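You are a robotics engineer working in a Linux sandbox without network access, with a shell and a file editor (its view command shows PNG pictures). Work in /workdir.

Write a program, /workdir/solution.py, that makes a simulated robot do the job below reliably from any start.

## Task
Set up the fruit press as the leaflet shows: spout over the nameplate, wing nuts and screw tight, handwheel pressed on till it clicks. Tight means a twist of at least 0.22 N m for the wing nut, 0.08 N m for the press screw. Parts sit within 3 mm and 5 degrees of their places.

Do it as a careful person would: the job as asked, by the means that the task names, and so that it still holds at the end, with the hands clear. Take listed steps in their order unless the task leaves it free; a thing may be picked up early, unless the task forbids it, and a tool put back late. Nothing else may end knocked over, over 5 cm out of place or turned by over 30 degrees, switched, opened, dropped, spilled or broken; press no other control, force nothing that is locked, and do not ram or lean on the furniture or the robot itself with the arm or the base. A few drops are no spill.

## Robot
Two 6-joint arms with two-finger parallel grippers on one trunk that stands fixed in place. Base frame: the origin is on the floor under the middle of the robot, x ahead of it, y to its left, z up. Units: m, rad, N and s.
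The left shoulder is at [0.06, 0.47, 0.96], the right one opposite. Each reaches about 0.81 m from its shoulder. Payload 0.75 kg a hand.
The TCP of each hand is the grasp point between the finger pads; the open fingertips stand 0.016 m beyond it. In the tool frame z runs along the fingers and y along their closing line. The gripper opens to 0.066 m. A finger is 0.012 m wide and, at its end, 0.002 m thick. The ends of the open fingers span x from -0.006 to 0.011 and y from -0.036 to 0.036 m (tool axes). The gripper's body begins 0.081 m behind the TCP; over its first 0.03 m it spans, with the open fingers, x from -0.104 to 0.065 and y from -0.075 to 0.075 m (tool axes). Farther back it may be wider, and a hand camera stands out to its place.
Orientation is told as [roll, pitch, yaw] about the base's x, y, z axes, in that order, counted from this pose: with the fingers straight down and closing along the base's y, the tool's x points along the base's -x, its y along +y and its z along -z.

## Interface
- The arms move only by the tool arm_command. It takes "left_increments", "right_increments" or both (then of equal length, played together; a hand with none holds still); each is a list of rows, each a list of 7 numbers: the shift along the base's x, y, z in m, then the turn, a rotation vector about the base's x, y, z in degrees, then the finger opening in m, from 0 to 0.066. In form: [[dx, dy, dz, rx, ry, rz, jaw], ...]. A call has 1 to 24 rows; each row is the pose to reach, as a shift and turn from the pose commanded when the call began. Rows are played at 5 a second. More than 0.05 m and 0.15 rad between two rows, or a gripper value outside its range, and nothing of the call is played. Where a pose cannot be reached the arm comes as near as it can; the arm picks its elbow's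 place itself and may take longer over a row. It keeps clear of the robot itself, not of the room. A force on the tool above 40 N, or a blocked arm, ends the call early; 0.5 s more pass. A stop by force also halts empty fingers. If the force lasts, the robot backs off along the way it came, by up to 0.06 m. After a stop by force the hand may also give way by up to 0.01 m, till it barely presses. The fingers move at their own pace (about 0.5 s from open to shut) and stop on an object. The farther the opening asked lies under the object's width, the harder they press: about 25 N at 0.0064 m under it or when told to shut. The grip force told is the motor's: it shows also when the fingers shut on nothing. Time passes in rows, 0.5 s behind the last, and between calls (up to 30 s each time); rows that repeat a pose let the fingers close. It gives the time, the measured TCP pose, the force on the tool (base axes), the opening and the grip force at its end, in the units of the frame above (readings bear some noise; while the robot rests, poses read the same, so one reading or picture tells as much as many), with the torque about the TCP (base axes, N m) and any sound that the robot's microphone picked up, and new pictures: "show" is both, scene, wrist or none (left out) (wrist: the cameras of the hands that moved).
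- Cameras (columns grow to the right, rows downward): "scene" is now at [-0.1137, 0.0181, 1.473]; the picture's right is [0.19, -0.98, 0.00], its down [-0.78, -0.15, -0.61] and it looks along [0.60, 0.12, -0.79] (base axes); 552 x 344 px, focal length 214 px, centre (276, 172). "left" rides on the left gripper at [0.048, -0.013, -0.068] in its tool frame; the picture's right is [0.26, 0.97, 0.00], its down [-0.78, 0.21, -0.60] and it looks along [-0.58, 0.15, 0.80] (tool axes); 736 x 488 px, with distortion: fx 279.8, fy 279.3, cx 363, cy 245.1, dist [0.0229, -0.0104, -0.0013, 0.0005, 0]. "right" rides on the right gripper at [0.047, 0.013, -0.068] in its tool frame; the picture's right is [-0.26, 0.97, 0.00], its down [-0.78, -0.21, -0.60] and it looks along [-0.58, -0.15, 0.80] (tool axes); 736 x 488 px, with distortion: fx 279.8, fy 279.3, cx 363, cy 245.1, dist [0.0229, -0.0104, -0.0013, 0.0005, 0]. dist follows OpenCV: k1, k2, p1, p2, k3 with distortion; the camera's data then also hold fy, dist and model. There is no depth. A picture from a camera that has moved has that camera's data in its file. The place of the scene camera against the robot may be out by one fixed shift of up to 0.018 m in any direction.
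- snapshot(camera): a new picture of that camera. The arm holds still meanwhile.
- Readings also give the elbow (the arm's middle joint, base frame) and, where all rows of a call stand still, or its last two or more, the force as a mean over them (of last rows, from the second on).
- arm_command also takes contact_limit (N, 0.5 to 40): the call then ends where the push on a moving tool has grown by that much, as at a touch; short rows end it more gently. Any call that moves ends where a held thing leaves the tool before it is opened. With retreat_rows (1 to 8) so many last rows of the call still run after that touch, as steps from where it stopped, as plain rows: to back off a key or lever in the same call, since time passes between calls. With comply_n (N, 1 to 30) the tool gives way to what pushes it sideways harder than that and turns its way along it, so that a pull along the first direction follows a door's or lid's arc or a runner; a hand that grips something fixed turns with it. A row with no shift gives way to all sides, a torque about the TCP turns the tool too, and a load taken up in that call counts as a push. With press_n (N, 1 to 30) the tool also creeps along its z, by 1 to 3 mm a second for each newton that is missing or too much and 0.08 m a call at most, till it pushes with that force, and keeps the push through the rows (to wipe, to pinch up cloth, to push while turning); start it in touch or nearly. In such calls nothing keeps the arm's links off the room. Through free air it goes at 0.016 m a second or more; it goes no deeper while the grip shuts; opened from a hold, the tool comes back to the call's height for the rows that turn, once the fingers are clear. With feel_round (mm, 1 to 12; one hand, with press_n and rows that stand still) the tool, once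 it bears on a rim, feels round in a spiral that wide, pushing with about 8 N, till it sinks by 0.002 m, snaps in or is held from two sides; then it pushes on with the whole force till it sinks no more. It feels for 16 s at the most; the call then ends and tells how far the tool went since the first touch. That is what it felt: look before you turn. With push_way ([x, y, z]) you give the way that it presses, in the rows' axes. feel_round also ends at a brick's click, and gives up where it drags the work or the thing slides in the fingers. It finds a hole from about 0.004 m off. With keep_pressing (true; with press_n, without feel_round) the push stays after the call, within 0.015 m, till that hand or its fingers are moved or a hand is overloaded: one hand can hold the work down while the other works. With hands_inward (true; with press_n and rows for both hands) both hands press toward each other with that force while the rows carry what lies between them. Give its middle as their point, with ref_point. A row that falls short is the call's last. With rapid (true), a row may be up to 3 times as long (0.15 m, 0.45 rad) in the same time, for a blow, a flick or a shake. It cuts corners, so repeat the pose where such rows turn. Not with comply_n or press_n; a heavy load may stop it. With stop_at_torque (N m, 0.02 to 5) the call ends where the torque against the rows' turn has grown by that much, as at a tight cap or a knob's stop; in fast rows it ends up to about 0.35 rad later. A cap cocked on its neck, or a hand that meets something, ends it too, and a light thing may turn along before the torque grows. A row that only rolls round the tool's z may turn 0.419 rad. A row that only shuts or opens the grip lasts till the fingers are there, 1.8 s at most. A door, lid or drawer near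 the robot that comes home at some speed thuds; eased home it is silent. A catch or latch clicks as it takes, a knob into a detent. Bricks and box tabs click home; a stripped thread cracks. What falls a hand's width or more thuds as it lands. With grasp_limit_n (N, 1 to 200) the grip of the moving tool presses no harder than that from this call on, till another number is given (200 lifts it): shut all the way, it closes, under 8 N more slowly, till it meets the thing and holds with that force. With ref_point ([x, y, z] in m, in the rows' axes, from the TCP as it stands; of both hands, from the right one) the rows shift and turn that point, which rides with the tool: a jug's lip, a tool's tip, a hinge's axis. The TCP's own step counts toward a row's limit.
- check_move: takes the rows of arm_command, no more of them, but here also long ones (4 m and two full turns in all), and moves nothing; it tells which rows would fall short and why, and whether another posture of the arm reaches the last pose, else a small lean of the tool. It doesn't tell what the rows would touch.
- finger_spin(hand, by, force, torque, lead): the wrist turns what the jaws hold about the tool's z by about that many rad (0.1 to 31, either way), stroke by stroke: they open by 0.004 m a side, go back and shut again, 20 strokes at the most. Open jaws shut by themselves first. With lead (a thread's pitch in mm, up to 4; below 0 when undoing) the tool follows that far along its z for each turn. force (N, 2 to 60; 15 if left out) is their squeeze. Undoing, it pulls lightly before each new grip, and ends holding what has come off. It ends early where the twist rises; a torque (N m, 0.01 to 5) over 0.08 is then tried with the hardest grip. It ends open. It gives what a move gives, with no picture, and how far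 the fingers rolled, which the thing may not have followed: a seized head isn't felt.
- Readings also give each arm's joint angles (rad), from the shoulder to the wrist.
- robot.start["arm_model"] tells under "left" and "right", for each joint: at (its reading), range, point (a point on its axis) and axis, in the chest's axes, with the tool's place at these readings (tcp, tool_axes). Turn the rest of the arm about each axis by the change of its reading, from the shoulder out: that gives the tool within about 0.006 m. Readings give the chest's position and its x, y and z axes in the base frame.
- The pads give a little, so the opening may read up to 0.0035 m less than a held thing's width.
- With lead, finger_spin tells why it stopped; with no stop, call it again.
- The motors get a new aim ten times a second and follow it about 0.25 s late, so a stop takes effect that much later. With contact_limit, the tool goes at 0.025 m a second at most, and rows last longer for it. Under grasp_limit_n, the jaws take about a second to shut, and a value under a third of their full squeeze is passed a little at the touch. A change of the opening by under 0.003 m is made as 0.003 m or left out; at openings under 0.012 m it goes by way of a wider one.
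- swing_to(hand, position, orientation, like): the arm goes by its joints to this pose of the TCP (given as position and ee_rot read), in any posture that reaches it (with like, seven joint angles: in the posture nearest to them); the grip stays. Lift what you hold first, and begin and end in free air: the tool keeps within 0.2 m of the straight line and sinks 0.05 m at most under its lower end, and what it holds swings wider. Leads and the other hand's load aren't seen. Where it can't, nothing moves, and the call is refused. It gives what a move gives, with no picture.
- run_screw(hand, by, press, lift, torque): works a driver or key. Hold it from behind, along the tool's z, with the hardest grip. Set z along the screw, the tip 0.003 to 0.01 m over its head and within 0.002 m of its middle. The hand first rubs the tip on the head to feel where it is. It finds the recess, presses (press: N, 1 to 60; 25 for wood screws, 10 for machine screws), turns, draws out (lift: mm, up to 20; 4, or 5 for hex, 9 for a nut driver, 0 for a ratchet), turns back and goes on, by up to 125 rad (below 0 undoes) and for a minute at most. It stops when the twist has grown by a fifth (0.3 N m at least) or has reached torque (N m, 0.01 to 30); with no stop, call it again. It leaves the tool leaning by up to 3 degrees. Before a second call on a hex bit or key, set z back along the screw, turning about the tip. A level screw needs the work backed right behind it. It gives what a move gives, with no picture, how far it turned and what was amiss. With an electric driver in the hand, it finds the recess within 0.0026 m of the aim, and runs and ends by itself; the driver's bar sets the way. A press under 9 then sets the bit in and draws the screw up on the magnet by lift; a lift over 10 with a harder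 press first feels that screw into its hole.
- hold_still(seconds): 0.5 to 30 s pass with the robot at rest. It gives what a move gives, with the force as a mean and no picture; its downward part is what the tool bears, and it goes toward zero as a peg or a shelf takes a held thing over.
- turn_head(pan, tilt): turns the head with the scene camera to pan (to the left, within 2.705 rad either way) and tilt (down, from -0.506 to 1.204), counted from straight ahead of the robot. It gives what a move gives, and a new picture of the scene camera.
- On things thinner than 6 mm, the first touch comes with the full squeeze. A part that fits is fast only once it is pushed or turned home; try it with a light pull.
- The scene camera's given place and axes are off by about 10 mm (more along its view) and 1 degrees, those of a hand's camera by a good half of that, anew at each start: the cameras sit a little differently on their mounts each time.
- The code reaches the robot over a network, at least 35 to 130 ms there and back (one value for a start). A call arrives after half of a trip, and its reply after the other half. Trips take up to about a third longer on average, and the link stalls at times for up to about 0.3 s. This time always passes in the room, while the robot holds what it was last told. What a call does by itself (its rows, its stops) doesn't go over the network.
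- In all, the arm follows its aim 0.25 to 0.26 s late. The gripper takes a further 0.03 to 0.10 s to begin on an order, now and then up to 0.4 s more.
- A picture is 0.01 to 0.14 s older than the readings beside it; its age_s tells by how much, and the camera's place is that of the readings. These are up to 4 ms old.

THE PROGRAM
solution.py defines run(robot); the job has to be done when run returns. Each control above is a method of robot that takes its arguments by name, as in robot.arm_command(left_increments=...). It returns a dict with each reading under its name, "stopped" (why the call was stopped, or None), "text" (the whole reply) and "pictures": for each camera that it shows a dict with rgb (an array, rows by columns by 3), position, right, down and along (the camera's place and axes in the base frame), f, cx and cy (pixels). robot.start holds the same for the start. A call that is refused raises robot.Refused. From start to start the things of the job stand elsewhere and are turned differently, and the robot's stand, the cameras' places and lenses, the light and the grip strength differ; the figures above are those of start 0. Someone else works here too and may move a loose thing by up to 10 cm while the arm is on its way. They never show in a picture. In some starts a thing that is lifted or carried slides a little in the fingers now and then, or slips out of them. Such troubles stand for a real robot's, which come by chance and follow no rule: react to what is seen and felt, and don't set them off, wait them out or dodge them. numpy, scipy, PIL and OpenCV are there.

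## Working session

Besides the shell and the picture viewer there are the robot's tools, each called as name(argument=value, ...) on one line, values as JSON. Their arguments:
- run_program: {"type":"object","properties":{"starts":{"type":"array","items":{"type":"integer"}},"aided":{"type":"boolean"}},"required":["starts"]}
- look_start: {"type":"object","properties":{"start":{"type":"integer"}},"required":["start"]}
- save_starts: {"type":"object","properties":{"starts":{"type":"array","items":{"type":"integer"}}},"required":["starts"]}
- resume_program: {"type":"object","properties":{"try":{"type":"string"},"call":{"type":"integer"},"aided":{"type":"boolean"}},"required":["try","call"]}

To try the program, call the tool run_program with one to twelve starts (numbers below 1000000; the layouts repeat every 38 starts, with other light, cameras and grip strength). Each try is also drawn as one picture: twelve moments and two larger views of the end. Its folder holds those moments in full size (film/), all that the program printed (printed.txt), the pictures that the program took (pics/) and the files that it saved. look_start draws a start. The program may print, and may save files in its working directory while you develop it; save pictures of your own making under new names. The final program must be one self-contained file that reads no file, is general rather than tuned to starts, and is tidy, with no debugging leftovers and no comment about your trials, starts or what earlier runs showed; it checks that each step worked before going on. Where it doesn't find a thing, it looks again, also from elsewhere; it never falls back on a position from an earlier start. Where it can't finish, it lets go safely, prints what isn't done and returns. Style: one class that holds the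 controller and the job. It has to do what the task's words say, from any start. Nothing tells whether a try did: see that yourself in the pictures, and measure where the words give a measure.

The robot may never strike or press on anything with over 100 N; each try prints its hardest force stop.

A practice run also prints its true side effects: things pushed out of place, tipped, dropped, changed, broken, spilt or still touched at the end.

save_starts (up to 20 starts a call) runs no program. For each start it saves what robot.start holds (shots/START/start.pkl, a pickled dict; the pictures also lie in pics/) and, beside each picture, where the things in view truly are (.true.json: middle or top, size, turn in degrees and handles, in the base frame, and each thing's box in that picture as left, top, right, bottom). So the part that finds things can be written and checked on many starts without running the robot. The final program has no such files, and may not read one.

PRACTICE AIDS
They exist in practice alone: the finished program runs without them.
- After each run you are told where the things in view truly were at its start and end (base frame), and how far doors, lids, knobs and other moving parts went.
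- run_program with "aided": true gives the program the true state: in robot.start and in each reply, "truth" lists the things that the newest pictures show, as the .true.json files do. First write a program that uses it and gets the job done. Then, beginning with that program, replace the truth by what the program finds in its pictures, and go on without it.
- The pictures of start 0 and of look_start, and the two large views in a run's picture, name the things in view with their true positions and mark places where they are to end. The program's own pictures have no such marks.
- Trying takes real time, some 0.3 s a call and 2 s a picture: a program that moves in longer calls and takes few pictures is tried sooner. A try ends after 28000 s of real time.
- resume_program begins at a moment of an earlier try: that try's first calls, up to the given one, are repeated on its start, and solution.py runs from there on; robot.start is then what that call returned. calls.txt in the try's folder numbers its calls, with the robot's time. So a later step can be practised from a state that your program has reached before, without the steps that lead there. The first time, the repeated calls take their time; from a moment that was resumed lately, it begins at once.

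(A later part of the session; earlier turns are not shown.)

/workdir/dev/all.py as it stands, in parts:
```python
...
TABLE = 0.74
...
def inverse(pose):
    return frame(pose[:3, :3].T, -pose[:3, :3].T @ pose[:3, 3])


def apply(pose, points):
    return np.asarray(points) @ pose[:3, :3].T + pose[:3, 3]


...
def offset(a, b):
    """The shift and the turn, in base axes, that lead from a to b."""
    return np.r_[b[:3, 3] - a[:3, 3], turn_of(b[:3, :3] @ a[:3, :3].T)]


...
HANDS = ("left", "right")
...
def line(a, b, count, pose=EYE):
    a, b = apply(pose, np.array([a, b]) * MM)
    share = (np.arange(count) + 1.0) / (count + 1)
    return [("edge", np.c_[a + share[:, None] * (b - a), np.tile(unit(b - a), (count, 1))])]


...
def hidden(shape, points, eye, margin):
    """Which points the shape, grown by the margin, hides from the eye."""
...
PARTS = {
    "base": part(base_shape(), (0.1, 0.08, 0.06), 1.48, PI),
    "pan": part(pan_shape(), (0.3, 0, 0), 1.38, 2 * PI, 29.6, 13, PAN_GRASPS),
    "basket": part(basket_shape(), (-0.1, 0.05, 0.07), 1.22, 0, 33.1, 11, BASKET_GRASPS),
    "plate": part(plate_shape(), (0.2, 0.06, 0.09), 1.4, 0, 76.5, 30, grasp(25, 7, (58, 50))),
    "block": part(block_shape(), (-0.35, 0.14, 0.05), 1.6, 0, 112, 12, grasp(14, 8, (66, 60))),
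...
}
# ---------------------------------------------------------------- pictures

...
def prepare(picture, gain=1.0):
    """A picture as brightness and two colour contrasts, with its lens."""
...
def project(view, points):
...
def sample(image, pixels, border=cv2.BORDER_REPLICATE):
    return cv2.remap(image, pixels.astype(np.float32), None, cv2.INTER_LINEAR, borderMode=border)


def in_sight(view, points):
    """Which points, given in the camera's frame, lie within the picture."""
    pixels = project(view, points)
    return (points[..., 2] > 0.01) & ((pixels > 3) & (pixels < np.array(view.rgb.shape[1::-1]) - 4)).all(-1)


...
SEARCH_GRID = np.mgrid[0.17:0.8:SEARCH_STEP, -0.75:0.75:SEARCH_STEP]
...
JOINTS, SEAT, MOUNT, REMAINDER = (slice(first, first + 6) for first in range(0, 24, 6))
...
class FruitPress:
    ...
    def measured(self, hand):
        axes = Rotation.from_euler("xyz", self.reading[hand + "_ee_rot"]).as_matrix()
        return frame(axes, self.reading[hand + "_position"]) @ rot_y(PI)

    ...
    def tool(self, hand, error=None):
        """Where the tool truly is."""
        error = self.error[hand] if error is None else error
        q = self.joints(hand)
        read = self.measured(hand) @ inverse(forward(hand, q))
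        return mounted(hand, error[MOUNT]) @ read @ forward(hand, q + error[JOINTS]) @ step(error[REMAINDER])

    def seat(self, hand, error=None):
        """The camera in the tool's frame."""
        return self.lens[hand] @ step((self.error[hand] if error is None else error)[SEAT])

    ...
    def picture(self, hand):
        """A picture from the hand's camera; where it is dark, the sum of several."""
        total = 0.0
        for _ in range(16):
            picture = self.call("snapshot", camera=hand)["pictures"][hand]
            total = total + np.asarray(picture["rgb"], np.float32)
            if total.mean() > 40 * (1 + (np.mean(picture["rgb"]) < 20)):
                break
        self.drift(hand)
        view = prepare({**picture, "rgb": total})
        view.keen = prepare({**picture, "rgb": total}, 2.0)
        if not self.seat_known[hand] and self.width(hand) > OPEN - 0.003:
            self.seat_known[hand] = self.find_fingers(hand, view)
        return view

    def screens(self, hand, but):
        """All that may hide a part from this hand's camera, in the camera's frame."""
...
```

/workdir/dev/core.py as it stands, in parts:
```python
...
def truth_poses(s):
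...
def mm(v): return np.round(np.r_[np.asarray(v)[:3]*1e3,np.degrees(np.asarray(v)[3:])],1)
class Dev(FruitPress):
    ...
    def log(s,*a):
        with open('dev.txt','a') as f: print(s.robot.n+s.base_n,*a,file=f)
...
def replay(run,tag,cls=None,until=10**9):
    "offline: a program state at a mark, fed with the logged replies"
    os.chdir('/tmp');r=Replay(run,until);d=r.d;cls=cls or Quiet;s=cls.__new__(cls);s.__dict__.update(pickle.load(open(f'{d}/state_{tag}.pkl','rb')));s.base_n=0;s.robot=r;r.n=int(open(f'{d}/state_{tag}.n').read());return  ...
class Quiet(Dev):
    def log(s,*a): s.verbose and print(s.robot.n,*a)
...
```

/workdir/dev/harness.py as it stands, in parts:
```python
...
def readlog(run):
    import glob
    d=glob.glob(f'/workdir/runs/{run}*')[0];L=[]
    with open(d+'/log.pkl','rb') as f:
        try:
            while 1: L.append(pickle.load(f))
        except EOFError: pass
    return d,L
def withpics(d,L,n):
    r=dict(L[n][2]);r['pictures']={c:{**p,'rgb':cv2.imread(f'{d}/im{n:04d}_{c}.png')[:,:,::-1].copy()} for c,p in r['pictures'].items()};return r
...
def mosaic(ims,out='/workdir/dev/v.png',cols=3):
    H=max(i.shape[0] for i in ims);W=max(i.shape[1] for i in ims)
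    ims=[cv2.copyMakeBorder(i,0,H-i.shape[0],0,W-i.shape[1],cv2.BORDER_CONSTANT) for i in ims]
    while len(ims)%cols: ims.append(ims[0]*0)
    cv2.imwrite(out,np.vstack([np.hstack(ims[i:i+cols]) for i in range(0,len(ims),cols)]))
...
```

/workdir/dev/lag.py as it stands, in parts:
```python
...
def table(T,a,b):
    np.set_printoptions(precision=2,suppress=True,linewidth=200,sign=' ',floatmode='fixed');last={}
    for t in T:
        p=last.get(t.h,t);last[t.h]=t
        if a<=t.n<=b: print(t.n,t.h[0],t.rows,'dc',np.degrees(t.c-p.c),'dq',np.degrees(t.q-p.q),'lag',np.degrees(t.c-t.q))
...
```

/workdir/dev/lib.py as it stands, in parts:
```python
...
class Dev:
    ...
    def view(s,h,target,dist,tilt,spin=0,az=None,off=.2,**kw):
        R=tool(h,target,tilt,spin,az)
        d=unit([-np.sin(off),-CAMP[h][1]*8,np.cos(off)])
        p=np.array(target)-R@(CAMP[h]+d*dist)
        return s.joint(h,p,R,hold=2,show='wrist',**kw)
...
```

View /workdir/dev/v.png

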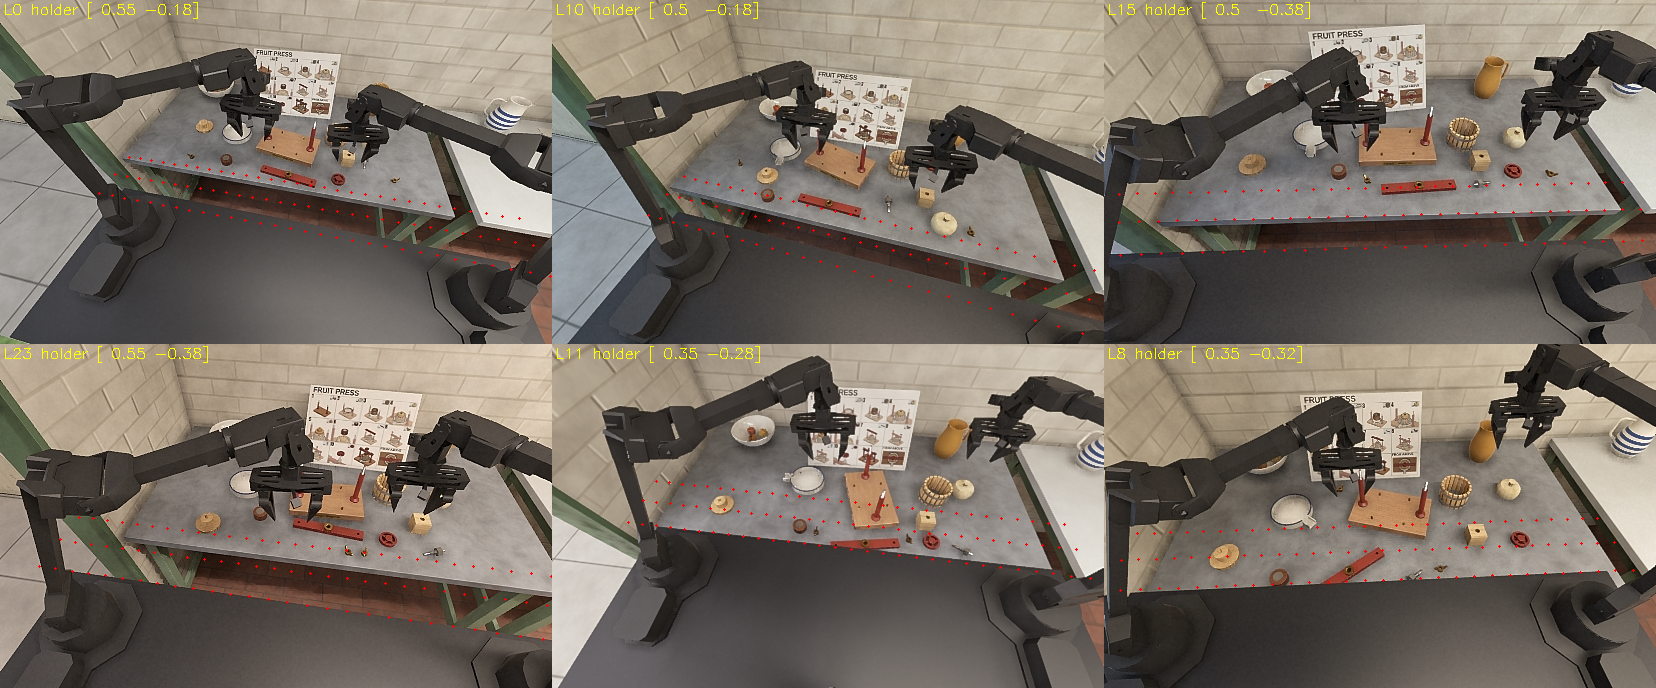

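```bash
cd /workdir/dev; cat > t31.py <<'EOF'
from core import *
os.chdir('/tmp')
for r in sorted(glob.glob('/workdir/runs/039_start*')):
    s=replay(r.split('/')[-1],'partsf');R=s.robot;S=int(r.split('start')[1]);P=truth_poses(S);X=SEARCH_GRID[0][:,0];tot=np.zeros((2,len(X)))
    for i in range(1,R.n+1):
        if R.L[i][0]!='snapshot': continue
        s.reading=rd=withpics(R.d,R.L,i);h=R.L[i][1]['camera'];view=prepare(rd['pictures'][h])
        back=inverse(s.tool(h)@s.seat(h));seen=apply(back,np.dstack([*SEARCH_GRID,np.full(SEARCH_GRID[0].shape,TABLE)]))
        shown=in_sight(view,seen)&(np.linalg.norm(seen,axis=2)<.55)&(np.abs(SEARCH_GRID[1])<.45)
        col=sample(cv2.GaussianBlur(view.rgb,(0,0),1.2),project(view,seen));t=col[shown&(col.mean(2)>.7*view.rgb.mean())]
        if len(t)<100: continue
        c=np.log((col+1)/np.median(t,0));plain=shown&(np.abs(c.mean(2))<.5)&(np.ptp(c,axis=2)<.15)
        tot+=[plain.sum(1),shown.sum(1)]
    f=tot[0]/(tot[1]+1);e=P['holder'][0,3]-.2
    print(S%38,round(e,3),s.table[0][0].round(3),' '.join(f'{np.interp(e+d,X,f):.2f}' for d in (-.08,-.04,-.02,-.01,-.005,0,.005,.01,.02,.04,.06,.08,.12)),X[np.argmax(f>.3)].round(3))
EOF
python3 t31.py
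```

```text
Traceback (most recent call last):
  File "/workdir/dev/t31.py", line 8, in <module>
    back=inverse(s.tool(h)@s.seat(h));seen=apply(back,np.dstack([*SEARCH_GRID,np.full(SEARCH_GRID[0].shape,TABLE)]))
                 ~~~~~~^^^
  File "/workdir/dev/all.py", line 683, in tool
    q = self.joints(hand)
  File "/workdir/dev/all.py", line 672, in joints
    return np.delete(self.reading[hand + "_joint angles"], 2) * MIRROR[hand]
                     ~~~~~~~~~~~~^^^^^^^^^^^^^^^^^^^^^^^^
KeyError: 'left_joint angles'
```

```bash
cd /workdir/dev; python3 - <<'EOF'
s=open('t31.py').read()
s=s.replace("        if R.L[i][0]!='snapshot': continue\n        s.reading=rd=","        if 'left_position' in R.L[i][2]: s.reading=R.L[i][2]\n        if R.L[i][0]!='snapshot': continue\n        rd=")
open('t31.py','w').write(s)
EOF
python3 t31.py
```

```text
0 0.346 0.341 0.65 0.29 0.36 0.24 0.24 0.17 0.33 0.35 0.35 0.32 0.33 0.40 0.59 0.17
2 0.196 0.226 0.00 0.00 0.15 0.09 0.05 0.07 0.73 0.69 0.69 0.70 0.69 0.49 0.68 0.173
3 0.196 0.215 0.00 0.00 0.00 0.07 0.05 0.02 0.37 0.98 1.00 1.00 0.96 0.88 0.51 0.203
4 0.246 0.28 0.66 0.01 0.00 0.00 0.00 0.00 0.00 0.01 0.77 0.78 0.79 0.72 0.56 0.17
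5 0.196 0.208 0.00 0.00 0.00 0.00 0.00 0.00 0.00 0.00 0.56 0.97 0.87 0.74 0.76 0.215
8 0.146 0.2 0.00 0.00 0.00 0.00 0.00 0.00 0.00 0.00 0.00 0.00 0.28 0.82 0.86 0.209
10 0.296 0.315 0.03 0.02 0.00 0.01 0.02 0.02 0.03 0.05 0.39 0.93 0.92 0.85 0.52 0.17
11 0.146 0.2 0.56 0.56 0.56 0.56 0.56 0.56 0.56 0.56 0.56 0.47 0.22 0.05 0.55 0.17
12 0.246 0.265 0.75 0.09 0.03 0.01 0.02 0.03 0.03 0.03 0.16 0.88 0.86 0.80 0.58 0.17
14 0.246 0.203 0.17 0.13 0.47 0.66 0.76 0.85 0.90 0.88 0.85 0.80 0.79 0.88 0.83 0.218
15 0.296 0.353 0.09 0.05 0.13 0.11 0.04 0.05 0.23 0.65 0.85 0.85 0.80 0.73 0.59 0.302
16 0.246 0.277 0.00 0.04 0.00 0.01 0.02 0.02 0.02 0.76 0.77 0.79 0.86 0.60 0.73 0.254
```

```bash
cd /workdir/dev; cat > t31.py <<'EOF'
from core import *
os.chdir('/tmp');ims=[]
def edge(self,hand,view,inside):
        x, y = np.mgrid[inside + 0.06:inside - 0.12:-0.003, -0.25:0.25:0.005]
        seen = apply(inverse(self.tool(hand) @ self.seat(hand)), np.dstack([x, y + self.tool(hand)[1, 3], np.full(x.shape, TABLE)]))
        shown = in_sight(view, seen)
        for shape, pose in self.screens(hand, None):
            shown[shown] = ~hidden(shape, apply(inverse(pose), seen[shown]), inverse(pose)[:3, 3], 0.005)
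        col=sample(cv2.GaussianBlur(view.rgb, (0, 0), 1.2), project(view, seen))
        colours = np.log(col + 1)
        colours -= np.median(colours[shown & (x > inside)], 0)
        plain = shown & (np.abs(colours.mean(2)) < 0.5) & (np.ptp(colours, axis=2) < 0.12)
        ended = (x[:, 0] < inside) & (plain.sum(1) <= 0.5 * shown.sum(1))
        e=x[ended.argmax(), 0] if ended.any() else inside - 0.03
        im=cv2.resize((col*shown[...,None]).clip(0,255).astype(np.uint8)[:,::-1,::-1],(250,150));cv2.line(im,(0,int(ended.argmax()*2.5)),(40,int(ended.argmax()*2.5)),(0,255,0));ims.append(im)
        return e
for r in sorted(glob.glob('/workdir/runs/039_start*')+glob.glob('/workdir/runs/038_start*')):
  try:
    if '038' in r: continue
    s=replay(r.split('/')[-1],'partsf');R=s.robot;S=int(r.split('start')[1]);P=truth_poses(S);out=[]
    for i in range(1,R.n+1):
        if 'left_position' in R.L[i][2]: s.reading=R.L[i][2]
        if R.L[i][0]!='snapshot': continue
        rd=withpics(R.d,R.L,i);h=R.L[i][1]['camera'];view=prepare(rd['pictures'][h])
        if np.hypot(s.measured(h)[0,3]-.25,abs(s.measured(h)[1,3])-.13)<.04 and len(out)<2: out.append(round(edge(s,h,view,min(apply(p,PARTS[n].footprint)[:,0].min() for n,p in s.where.items()))-s.where['holder'][0,3],3))
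    print(S%38,out,round(s.where['holder'][0,3],3),s.table[0][0].round(3))
  except Exception as e: print(r,e)
mosaic(ims,cols=6)
EOF
python3 t31.py
```

```text
0 [np.float64(-0.198), np.float64(-0.195)] 0.539 0.341
2 [np.float64(-0.184), np.float64(-0.184)] 0.383 0.226
3 [np.float64(-0.181), np.float64(-0.184)] 0.384 0.215
4 [np.float64(-0.187), np.float64(-0.187)] 0.449 0.28
5 [np.float64(-0.189), np.float64(-0.189)] 0.403 0.208
8 [np.float64(-0.171), np.float64(-0.171)] 0.337 0.2
10 [np.float64(-0.202), np.float64(-0.193)] 0.514 0.315
11 [np.float64(-0.162), np.float64(-0.162)] 0.381 0.2
12 [np.float64(-0.194), np.float64(-0.191)] 0.461 0.265
14 [np.float64(-0.161)] 0.394 0.203
15 [np.float64(-0.191), np.float64(-0.191)] 0.493 0.353
16 [np.float64(-0.189), np.float64(-0.189)] 0.443 0.277
```

View /workdir/dev/v.png

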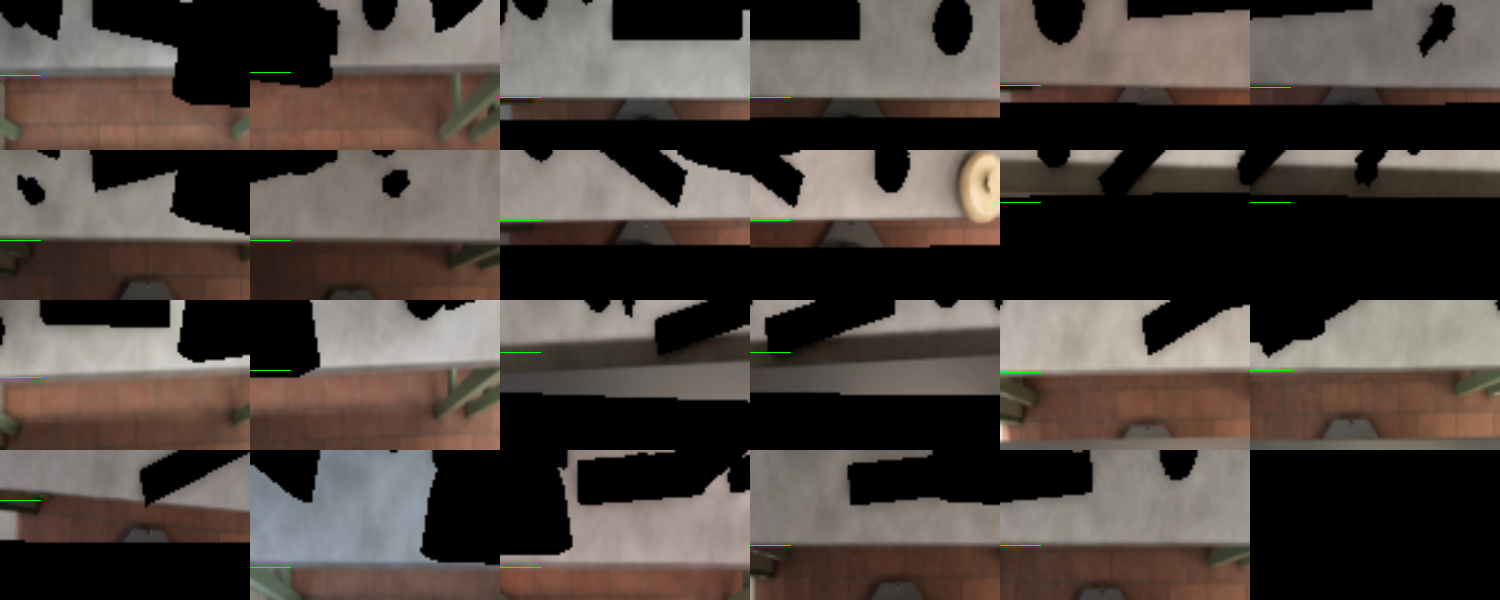

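```bash
cd /workdir/dev; cat > t32.py <<'EOF'
from core import *
for r in sorted(glob.glob('/workdir/runs/039_start*')):
  S=int(r.split('start')[1]);P=truth_poses(S)
  for tag in ('partsf','nameplatef','beamp'):
    try: s=replay(r.split('/')[-1],tag)
    except Exception: continue
    print(S,tag,'holder',mm(offset(P['holder'],s.where['holder']))[:2],*[f"{h[0]} q{np.degrees(s.error[h][JOINTS]).round(1)} m{(s.error[h][MOUNT]*1e3).round(0)}" for h in HANDS]) if tag=='partsf' or S in (204,201) else 0
EOF
python3 t32.py; awk '$1<=27' ../runs/039_start204/dev.txt | grep -v "search" | cut -c1-80 | awk '$7>2.0'
```

```text
190 partsf holder [-7.4  2.5] l q[-0.4 -0.2 -0.4  1.9 -1.3  1.7] m[-16.  -1.  -1.  -0.   3.  -0.] r q[ 1.8  0.1 -0.2 -4.3  1.8 -1.6] m[ 1.  2.  0. -4. -2.  0.]
192 partsf holder [-13.1  -1.9] l q[-0.9 -0.2  0.7  2.  -0.4  1.1] m[-7. -3.  0.  2. -5. -0.] r q[-0.1 -0.  -0.2  0.2 -1.3 -0.9] m[-18.  -0.  -1.  -3.  -3.  -0.]
193 partsf holder [-12.   -4.7] l q[-1.5 -0.2  0.2  2.9  0.3  1.5] m[-1. -3.  0.  3. -1. -0.] r q[ 0.3 -0.2  0.  -2.   1.9 -1.1] m[-6. -0.  1. -3.  3.  0.]
194 partsf holder [ 2.7 -4.1] l q[ 0.1 -0.1  0.  -1.7 -0.  -0.7] m[ 9.  1.  0. -3.  3.  0.] r q[-1.3 -0.  -0.5  2.1  3.7  2. ] m[10. -2.  1.  6.  4. -0.]
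195 partsf holder [7.  5.7] l q[ 1.4 -0.7  0.2 -3.  -1.2 -1. ] m[-2.  5. -1. -4.  7.  0.] r q[ 0.8  0.1 -0.1 -0.7  0.7 -3.3] m[11.  3.  1. -1.  1.  0.]
198 partsf holder [ -9.  -10.4] l q[-0.7 -0.1  0.3 -1.3  1.6 -2.2] m[14. -4.  0. -2. -1. -0.] r q[-0.7 -0.1 -0.7 -2.9  1.2  2.3] m[-12.   1.  -0.  -3.   8.  -0.]
200 partsf holder [17.6  6.9] l q[ 1.8 -0.1 -0.3 -2.   0.7  1.7] m[ 4.  0.  0. -4.  4.  0.] r q[ 2.1  0.3 -0.6 -3.  -0.3 -0.7] m[20. -1.  2. -2.  6.  0.]
201 partsf holder [35.  16.8] l q[ 2.9 -0.4  0.1 -2.9 -1.9  0.5] m[ 4.  6. -1. -3. -0.  0.] r q[ 1.   0.6 -0.7  2.5 -2.  -0. ] m[31.  4.  0.  2. -4.  0.]
201 nameplatef holder [35.2 16.9] l q[ 2.9 -0.3  0.3 -3.  -2.1  0.5] m[ 4.  7. -0. -2. -1.  0.] r q[ 1.   0.5 -0.3  2.4 -2.3  0.1] m[32.  4.  2.  2. -4.  0.]
201 beamp holder [35.1 16.8] l q[ 2.9 -0.1  0.3 -3.1 -2.2  0.5] m[ 3.  8. -0. -4. -2.  0.] r q[ 1.1  0.4 -0.2  2.4 -2.3  0.1] m[33.  4.  2.  3. -4.  0.]
202 partsf holder [15.4  1.2] l q[ 2.1  0.5 -0.1 -5.  -0.2  0.5] m[ 8.  2.  1. -6. -5.  0.] r q[ 1.4  0.5 -0.3 -3.   0.5 -1. ] m[17.  0.  2. -2. -3.  0.]
204 partsf holder [-52.3 -28.6] l q[-4.5  0.   0.2  3.4  1.5 -0.5] m[ 1. -9.  0.  4. -3. -0.] r q[-3.2 -1.9  2.1  1.3  0.6 -4. ] m[-44.  -6.  -0.   1.  -2.  -0.]
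204 nameplatef holder [-51.4 -28.1] l q[-4.4  0.   0.5  3.5  1.2 -0.5] m[  1. -10.   1.   5.  -3.  -0.] r q[-3.4 -0.9  0.9  1.3  0.2 -4.4] m[-52.  -7.   1.   0.   6.  -0.]
204 beamp holder [-50.9 -27.8] l q[-4.4  0.   0.5  3.5  1.2 -0.6] m[  1. -10.   1.   6.  -4.  -0.] r q[-3.5 -0.7  0.6  1.3  0.2 -4.4] m[-54.  -7.   2.  -0.   7.  -0.]
205 partsf holder [-3.1 -0.9] l q[ 0.  -0.5  0.3 -1.1  0.2 -1.6] m[ 3.  2. -0. -3.  6.  0.] r q[-0.3  0.1 -0.7  0.6  0.9 -2.3] m[-2.  0.  1. -0.  4. -0.]
206 partsf holder [-3.4 -5.3] l q[-0.4 -0.3  0.4  0.3  2.4  1.4] m[ 9. -2.  0. -3.  4. -0.] r q[-0.5 -0.1  0.   1.4 -1.5 -0.6] m[-8. -5.  0.  1. -1. -0.]
10 sight left pan 0.94 110 2.2 True [2.7 0.7 3.4]
10 sight left block 0.98 106 2.4 True [ 0.1  3.  -0.2]
10 sight left beam 0.89 71 2.1 True [0.8 0.8 1.9]
17 sight right base 0.9 275 6.1 False [0. 0. 0.]
17 sight right pan 0.82 84 2.3 True [22.3  8.   3.1]
17 sight right beam 0.88 208 4.0 True [14.6 13.2 -8.1]
19 sight right base 0.92 379 5.7 True [11.5 23.1  5.1]
19 sight right pan 0.92 259 4.2 True [ 9.3 19.4 -0.1]
19 sight right plate 0.96 26 2.6 True [-0.3  5.4  0. ]
19 sight right screw 0.73 127 4.2 True [6.4 4.4 0. ]
21 sight right base 0.84 393 3.2 True [ 5.3 -8.1 -0.4]
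23 sight right basket 0.83 168 2.1 True [-1.1  6.4 -2.3]
23 sight right holder 0.92 106 3.2 True [-0.3  5.  -3.7]
23 sight right bag 0.9 101 2.1 True [ 1.1  0.2 -1.3]
25 sight right base 0.79 203 4.1 True [0.3 5.6 0.9]
25 sight right basket 0.87 170 2.7 True [ 1.6  1.8 -1.1]
27 sight right base 0.87 286 2.5 True [0.6 2.5 1.3]
27 sight right pan 1.0 63 2.2 True [0.1 0.2 0.2]
```

```bash
cd /workdir; awk '$1>=700 && $1<=730' runs/039_start198/dev.txt | cut -c1-200 | grep -v "sight .* \(base\|pan\|beam\)"; echo; awk '$1>=498 && $1<=513' runs/039_start206/dev.txt | cut -c1-200; echo;  awk '$1>=205 && $1<=222' runs/039_start200/dev.txt | cut -c1-200; awk '$1>=432 && $1<=452' runs/039_start200/dev.txt | cut -c1-200 | grep "beam\|STOP"; cd dev; python3 -c "
from core import *
for r,n in (('039_start198',711),('039_start201',396),('039_start200',438)):
  d,L=readlog(r);print([l for l in L[n][2]['text'].split('\n') if not l.startswith(('left_','right_','clock','chest','head','right j','left j'))][:3],L[n][2]['left_position'],L[n][2]['right_position'],L[n][2]['left_ee_rot'],L[n][2]['right_ee_rot'])"
```

```text
701 sight right nut2 0.78 80 0.2 True [ 0.5  0.2 -0. ]
701 SEATED nut2 [ -0.1   0.8   0.1   1.   -0.  106.5] 0.9422182660838505
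701 MARK nut2t 1082.2 [([100.6, 0.5, -164.0], 0.916, 0), ([-99.6, -0.7, -73.0], 0.916, 0)]
701 PLAN screw right last 1.5 lean 42.0 drawback 0 0.6 s
703 sight right screw 0.85 127 0.8 True [-0.2 -0.5  0.9]
705 sight right screw 0.87 126 0.5 True [-0.2  0.1  0.3]
706 settle True 1 [0.5 0.6 7.9 0.3 0.1 0.2] -> [-0.3  0.4 -0.   0.3  0.3  0.2]
709 descend 3 [ 0.9 -0.5  0.1 -0.  -0.2 -0.1] [-3.9 -0.4  1. ]
709 settle True 0 [ 0.9 -0.5  0.1 -0.  -0.2 -0.1] -> [ 0.9 -0.5  0.1 -0.  -0.2 -0.1]
711 STOP ['stopped in row 4 (right hand): the held thing left the tool; the commanded pose is now the measured one']
711 TROUBLE put on the screw the hand was stopped
719 sight right wheel 0.96 50 0.2 True [-0.1 -0.1 -0.1]
719 search right screw 1.01 [ 0.383 -0.541]
719 PLAN screw right last 1.52 lean 42.0 drawback 0 0.7 s
721 sight right screw 0.9 127 1.3 True [-4.2  1.5  0.8]
723 sight right screw 0.92 126 0.5 True [-0.4 -0.1  0.1]
724 settle True 1 [ 0.1  0.7  8.   0.1 -0.4  0.3] -> [-0.6  0.6  0.4  0.3 -0.3  0.2]
727 descend 3 [ 1.2 -0.2 -0.5  0.2 -0.2  0.1] [-3.8 -1.1  1.6]
727 settle True 0 [ 1.2 -0.2 -0.5  0.2 -0.2  0.1] -> [ 1.2 -0.2 -0.5  0.2 -0.2  0.1]
730 hold screw 0.94 113 [-0.   0.7 -0.2  0.9  0.1 -0.4] w 0.0277

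498 sight right beam 0.8 185 1.6 True [-0.4 -0.3 -0. ]
498 sight right nut1 0.82 83 0.9 True [-0.2 -0.4  0.1]
499 settle True 1 [-0.2  2.1 -1.3  0.3 -0.1  0.4] -> [ 0.1  1.1 -0.7  0.  -0.2  0.4]
502 STROKE 3.15 0.07 2.5 [ 1.8  2.4 -0.5] 0.0177
506 sight right beam 0.76 184 3.0 True [ 0.5 -0.3 -0.1]
506 sight right nut1 0.9 82 0.9 True [-0.1 -0.4  0. ]
509 settle False 3 [ 0.2  1.1 -0.9 -0.1 -0.2 21.3] -> [ 0.2 -0.3 -0.7  0.5  1.  13.2]
512 settle False 3 [ 0.2 -0.3 -0.7  0.5  1.  13.2] -> [-0.4 -0.2 -0.5  0.5  1.  12.9]
512 TROUBLE tighten the nut1 the hand does not come to rest at the nut1

205 hold pan 0.92 103 [-0.   0.1 -0.2 -0.   0.  -0. ] w 0.0029
205 sight left base 0.22 25 3.3 False [0. 0. 0.]
207 descend 2 [-0.4  0.   0.8  0.1  0.3 -0.1] [ 0.3 -0.7 -0.8]
207 settle True 0 [-0.4  0.   0.8  0.1  0.3 -0.1] -> [-0.4  0.   0.8  0.1  0.3 -0.1]
213 descend 6 [ 0.5  0.2  0.2  0.  -0.1 -0.1] [-0.3  0.   4.5]
213 descend 0 [ 0.5  0.2 -2.8  0.  -0.1 -0.1] [-0.3  0.   4.5]
214 descend 1 [ 0.6 -0.2  2.4 -0.1 -0.1  0.1] [-0.9  1.3  8.5]
215 hold pan 0.89 95 [ 0.9  0.6  4.9  3.  -3.3 -0.3] w 0.0031
219 sight left base 0.35 44 2.9 False [0. 0. 0.]
219 sight left pan 0.88 206 0.2 True [-0.1  0.5  0.2]
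219 SEATED pan [ 0.6  1.1  5.7  3.  -3.4 -0.1] 4.5696313007700144
221 sight left base 0.9 225 1.5 True [-3.3  2.8 -0. ]
221 sight left pan 0.79 216 3.8 True [ 3.3 -3.   0.3]
221 SEATED pan [ 3.4  4.7  5.9  3.  -3.6 -0.3] 4.700520890528228
221 TROUBLE put on the pan the pan does not sit in its place
437 hold beam 0.87 146 [ 1.1 -0.1 -0.4 -0.6 -0.5 -0. ] w 0.0319
438 STOP ['heard: thud', 'stopped in row 11 (left hand): the held thing left the tool; the commanded pose is now the measured one']
438 TROUBLE put on the beam the arm was stopped on its way
446 search left beam 1.84 [0.513 0.31 ]
446 PLAN beam left last 0.13 lean 0.0 drawback 0.0 0.6 s
448 sight left beam 0.96 162 0.8 True [0.6 0.6 0.3]
450 sight left beam 0.95 148 1.1 True [-0.  -0.3 -0.2]
['stopped in row 4 (right hand): the held thing left the tool; the commanded pose is now the measured one'] [0.2902, 0.4816, 1.0844] [0.4346, -0.498, 0.79] [0.036, -0.239, -0.019] [0.075, 0.705, 0.794]
["left hand out of reach, approached as far as the arm can: row 1 (row 1: the arm would meet the robot's body; short by 0.005 m and 0.0 rad)"] [0.2382, 0.0467, 0.7592] [0.2596, -0.4855, 1.0797] [-0.016, -0.157, -2.044] [-0.047, -0.168, -0.016]
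['heard: thud', 'stopped in row 11 (left hand): the held thing left the tool; the commanded pose is now the measured one'] [0.5001, 0.2468, 0.9146] [0.2756, -0.4658, 1.0795] [0.044, 0.021, -0.985] [0.056, -0.188, -0.057]
```

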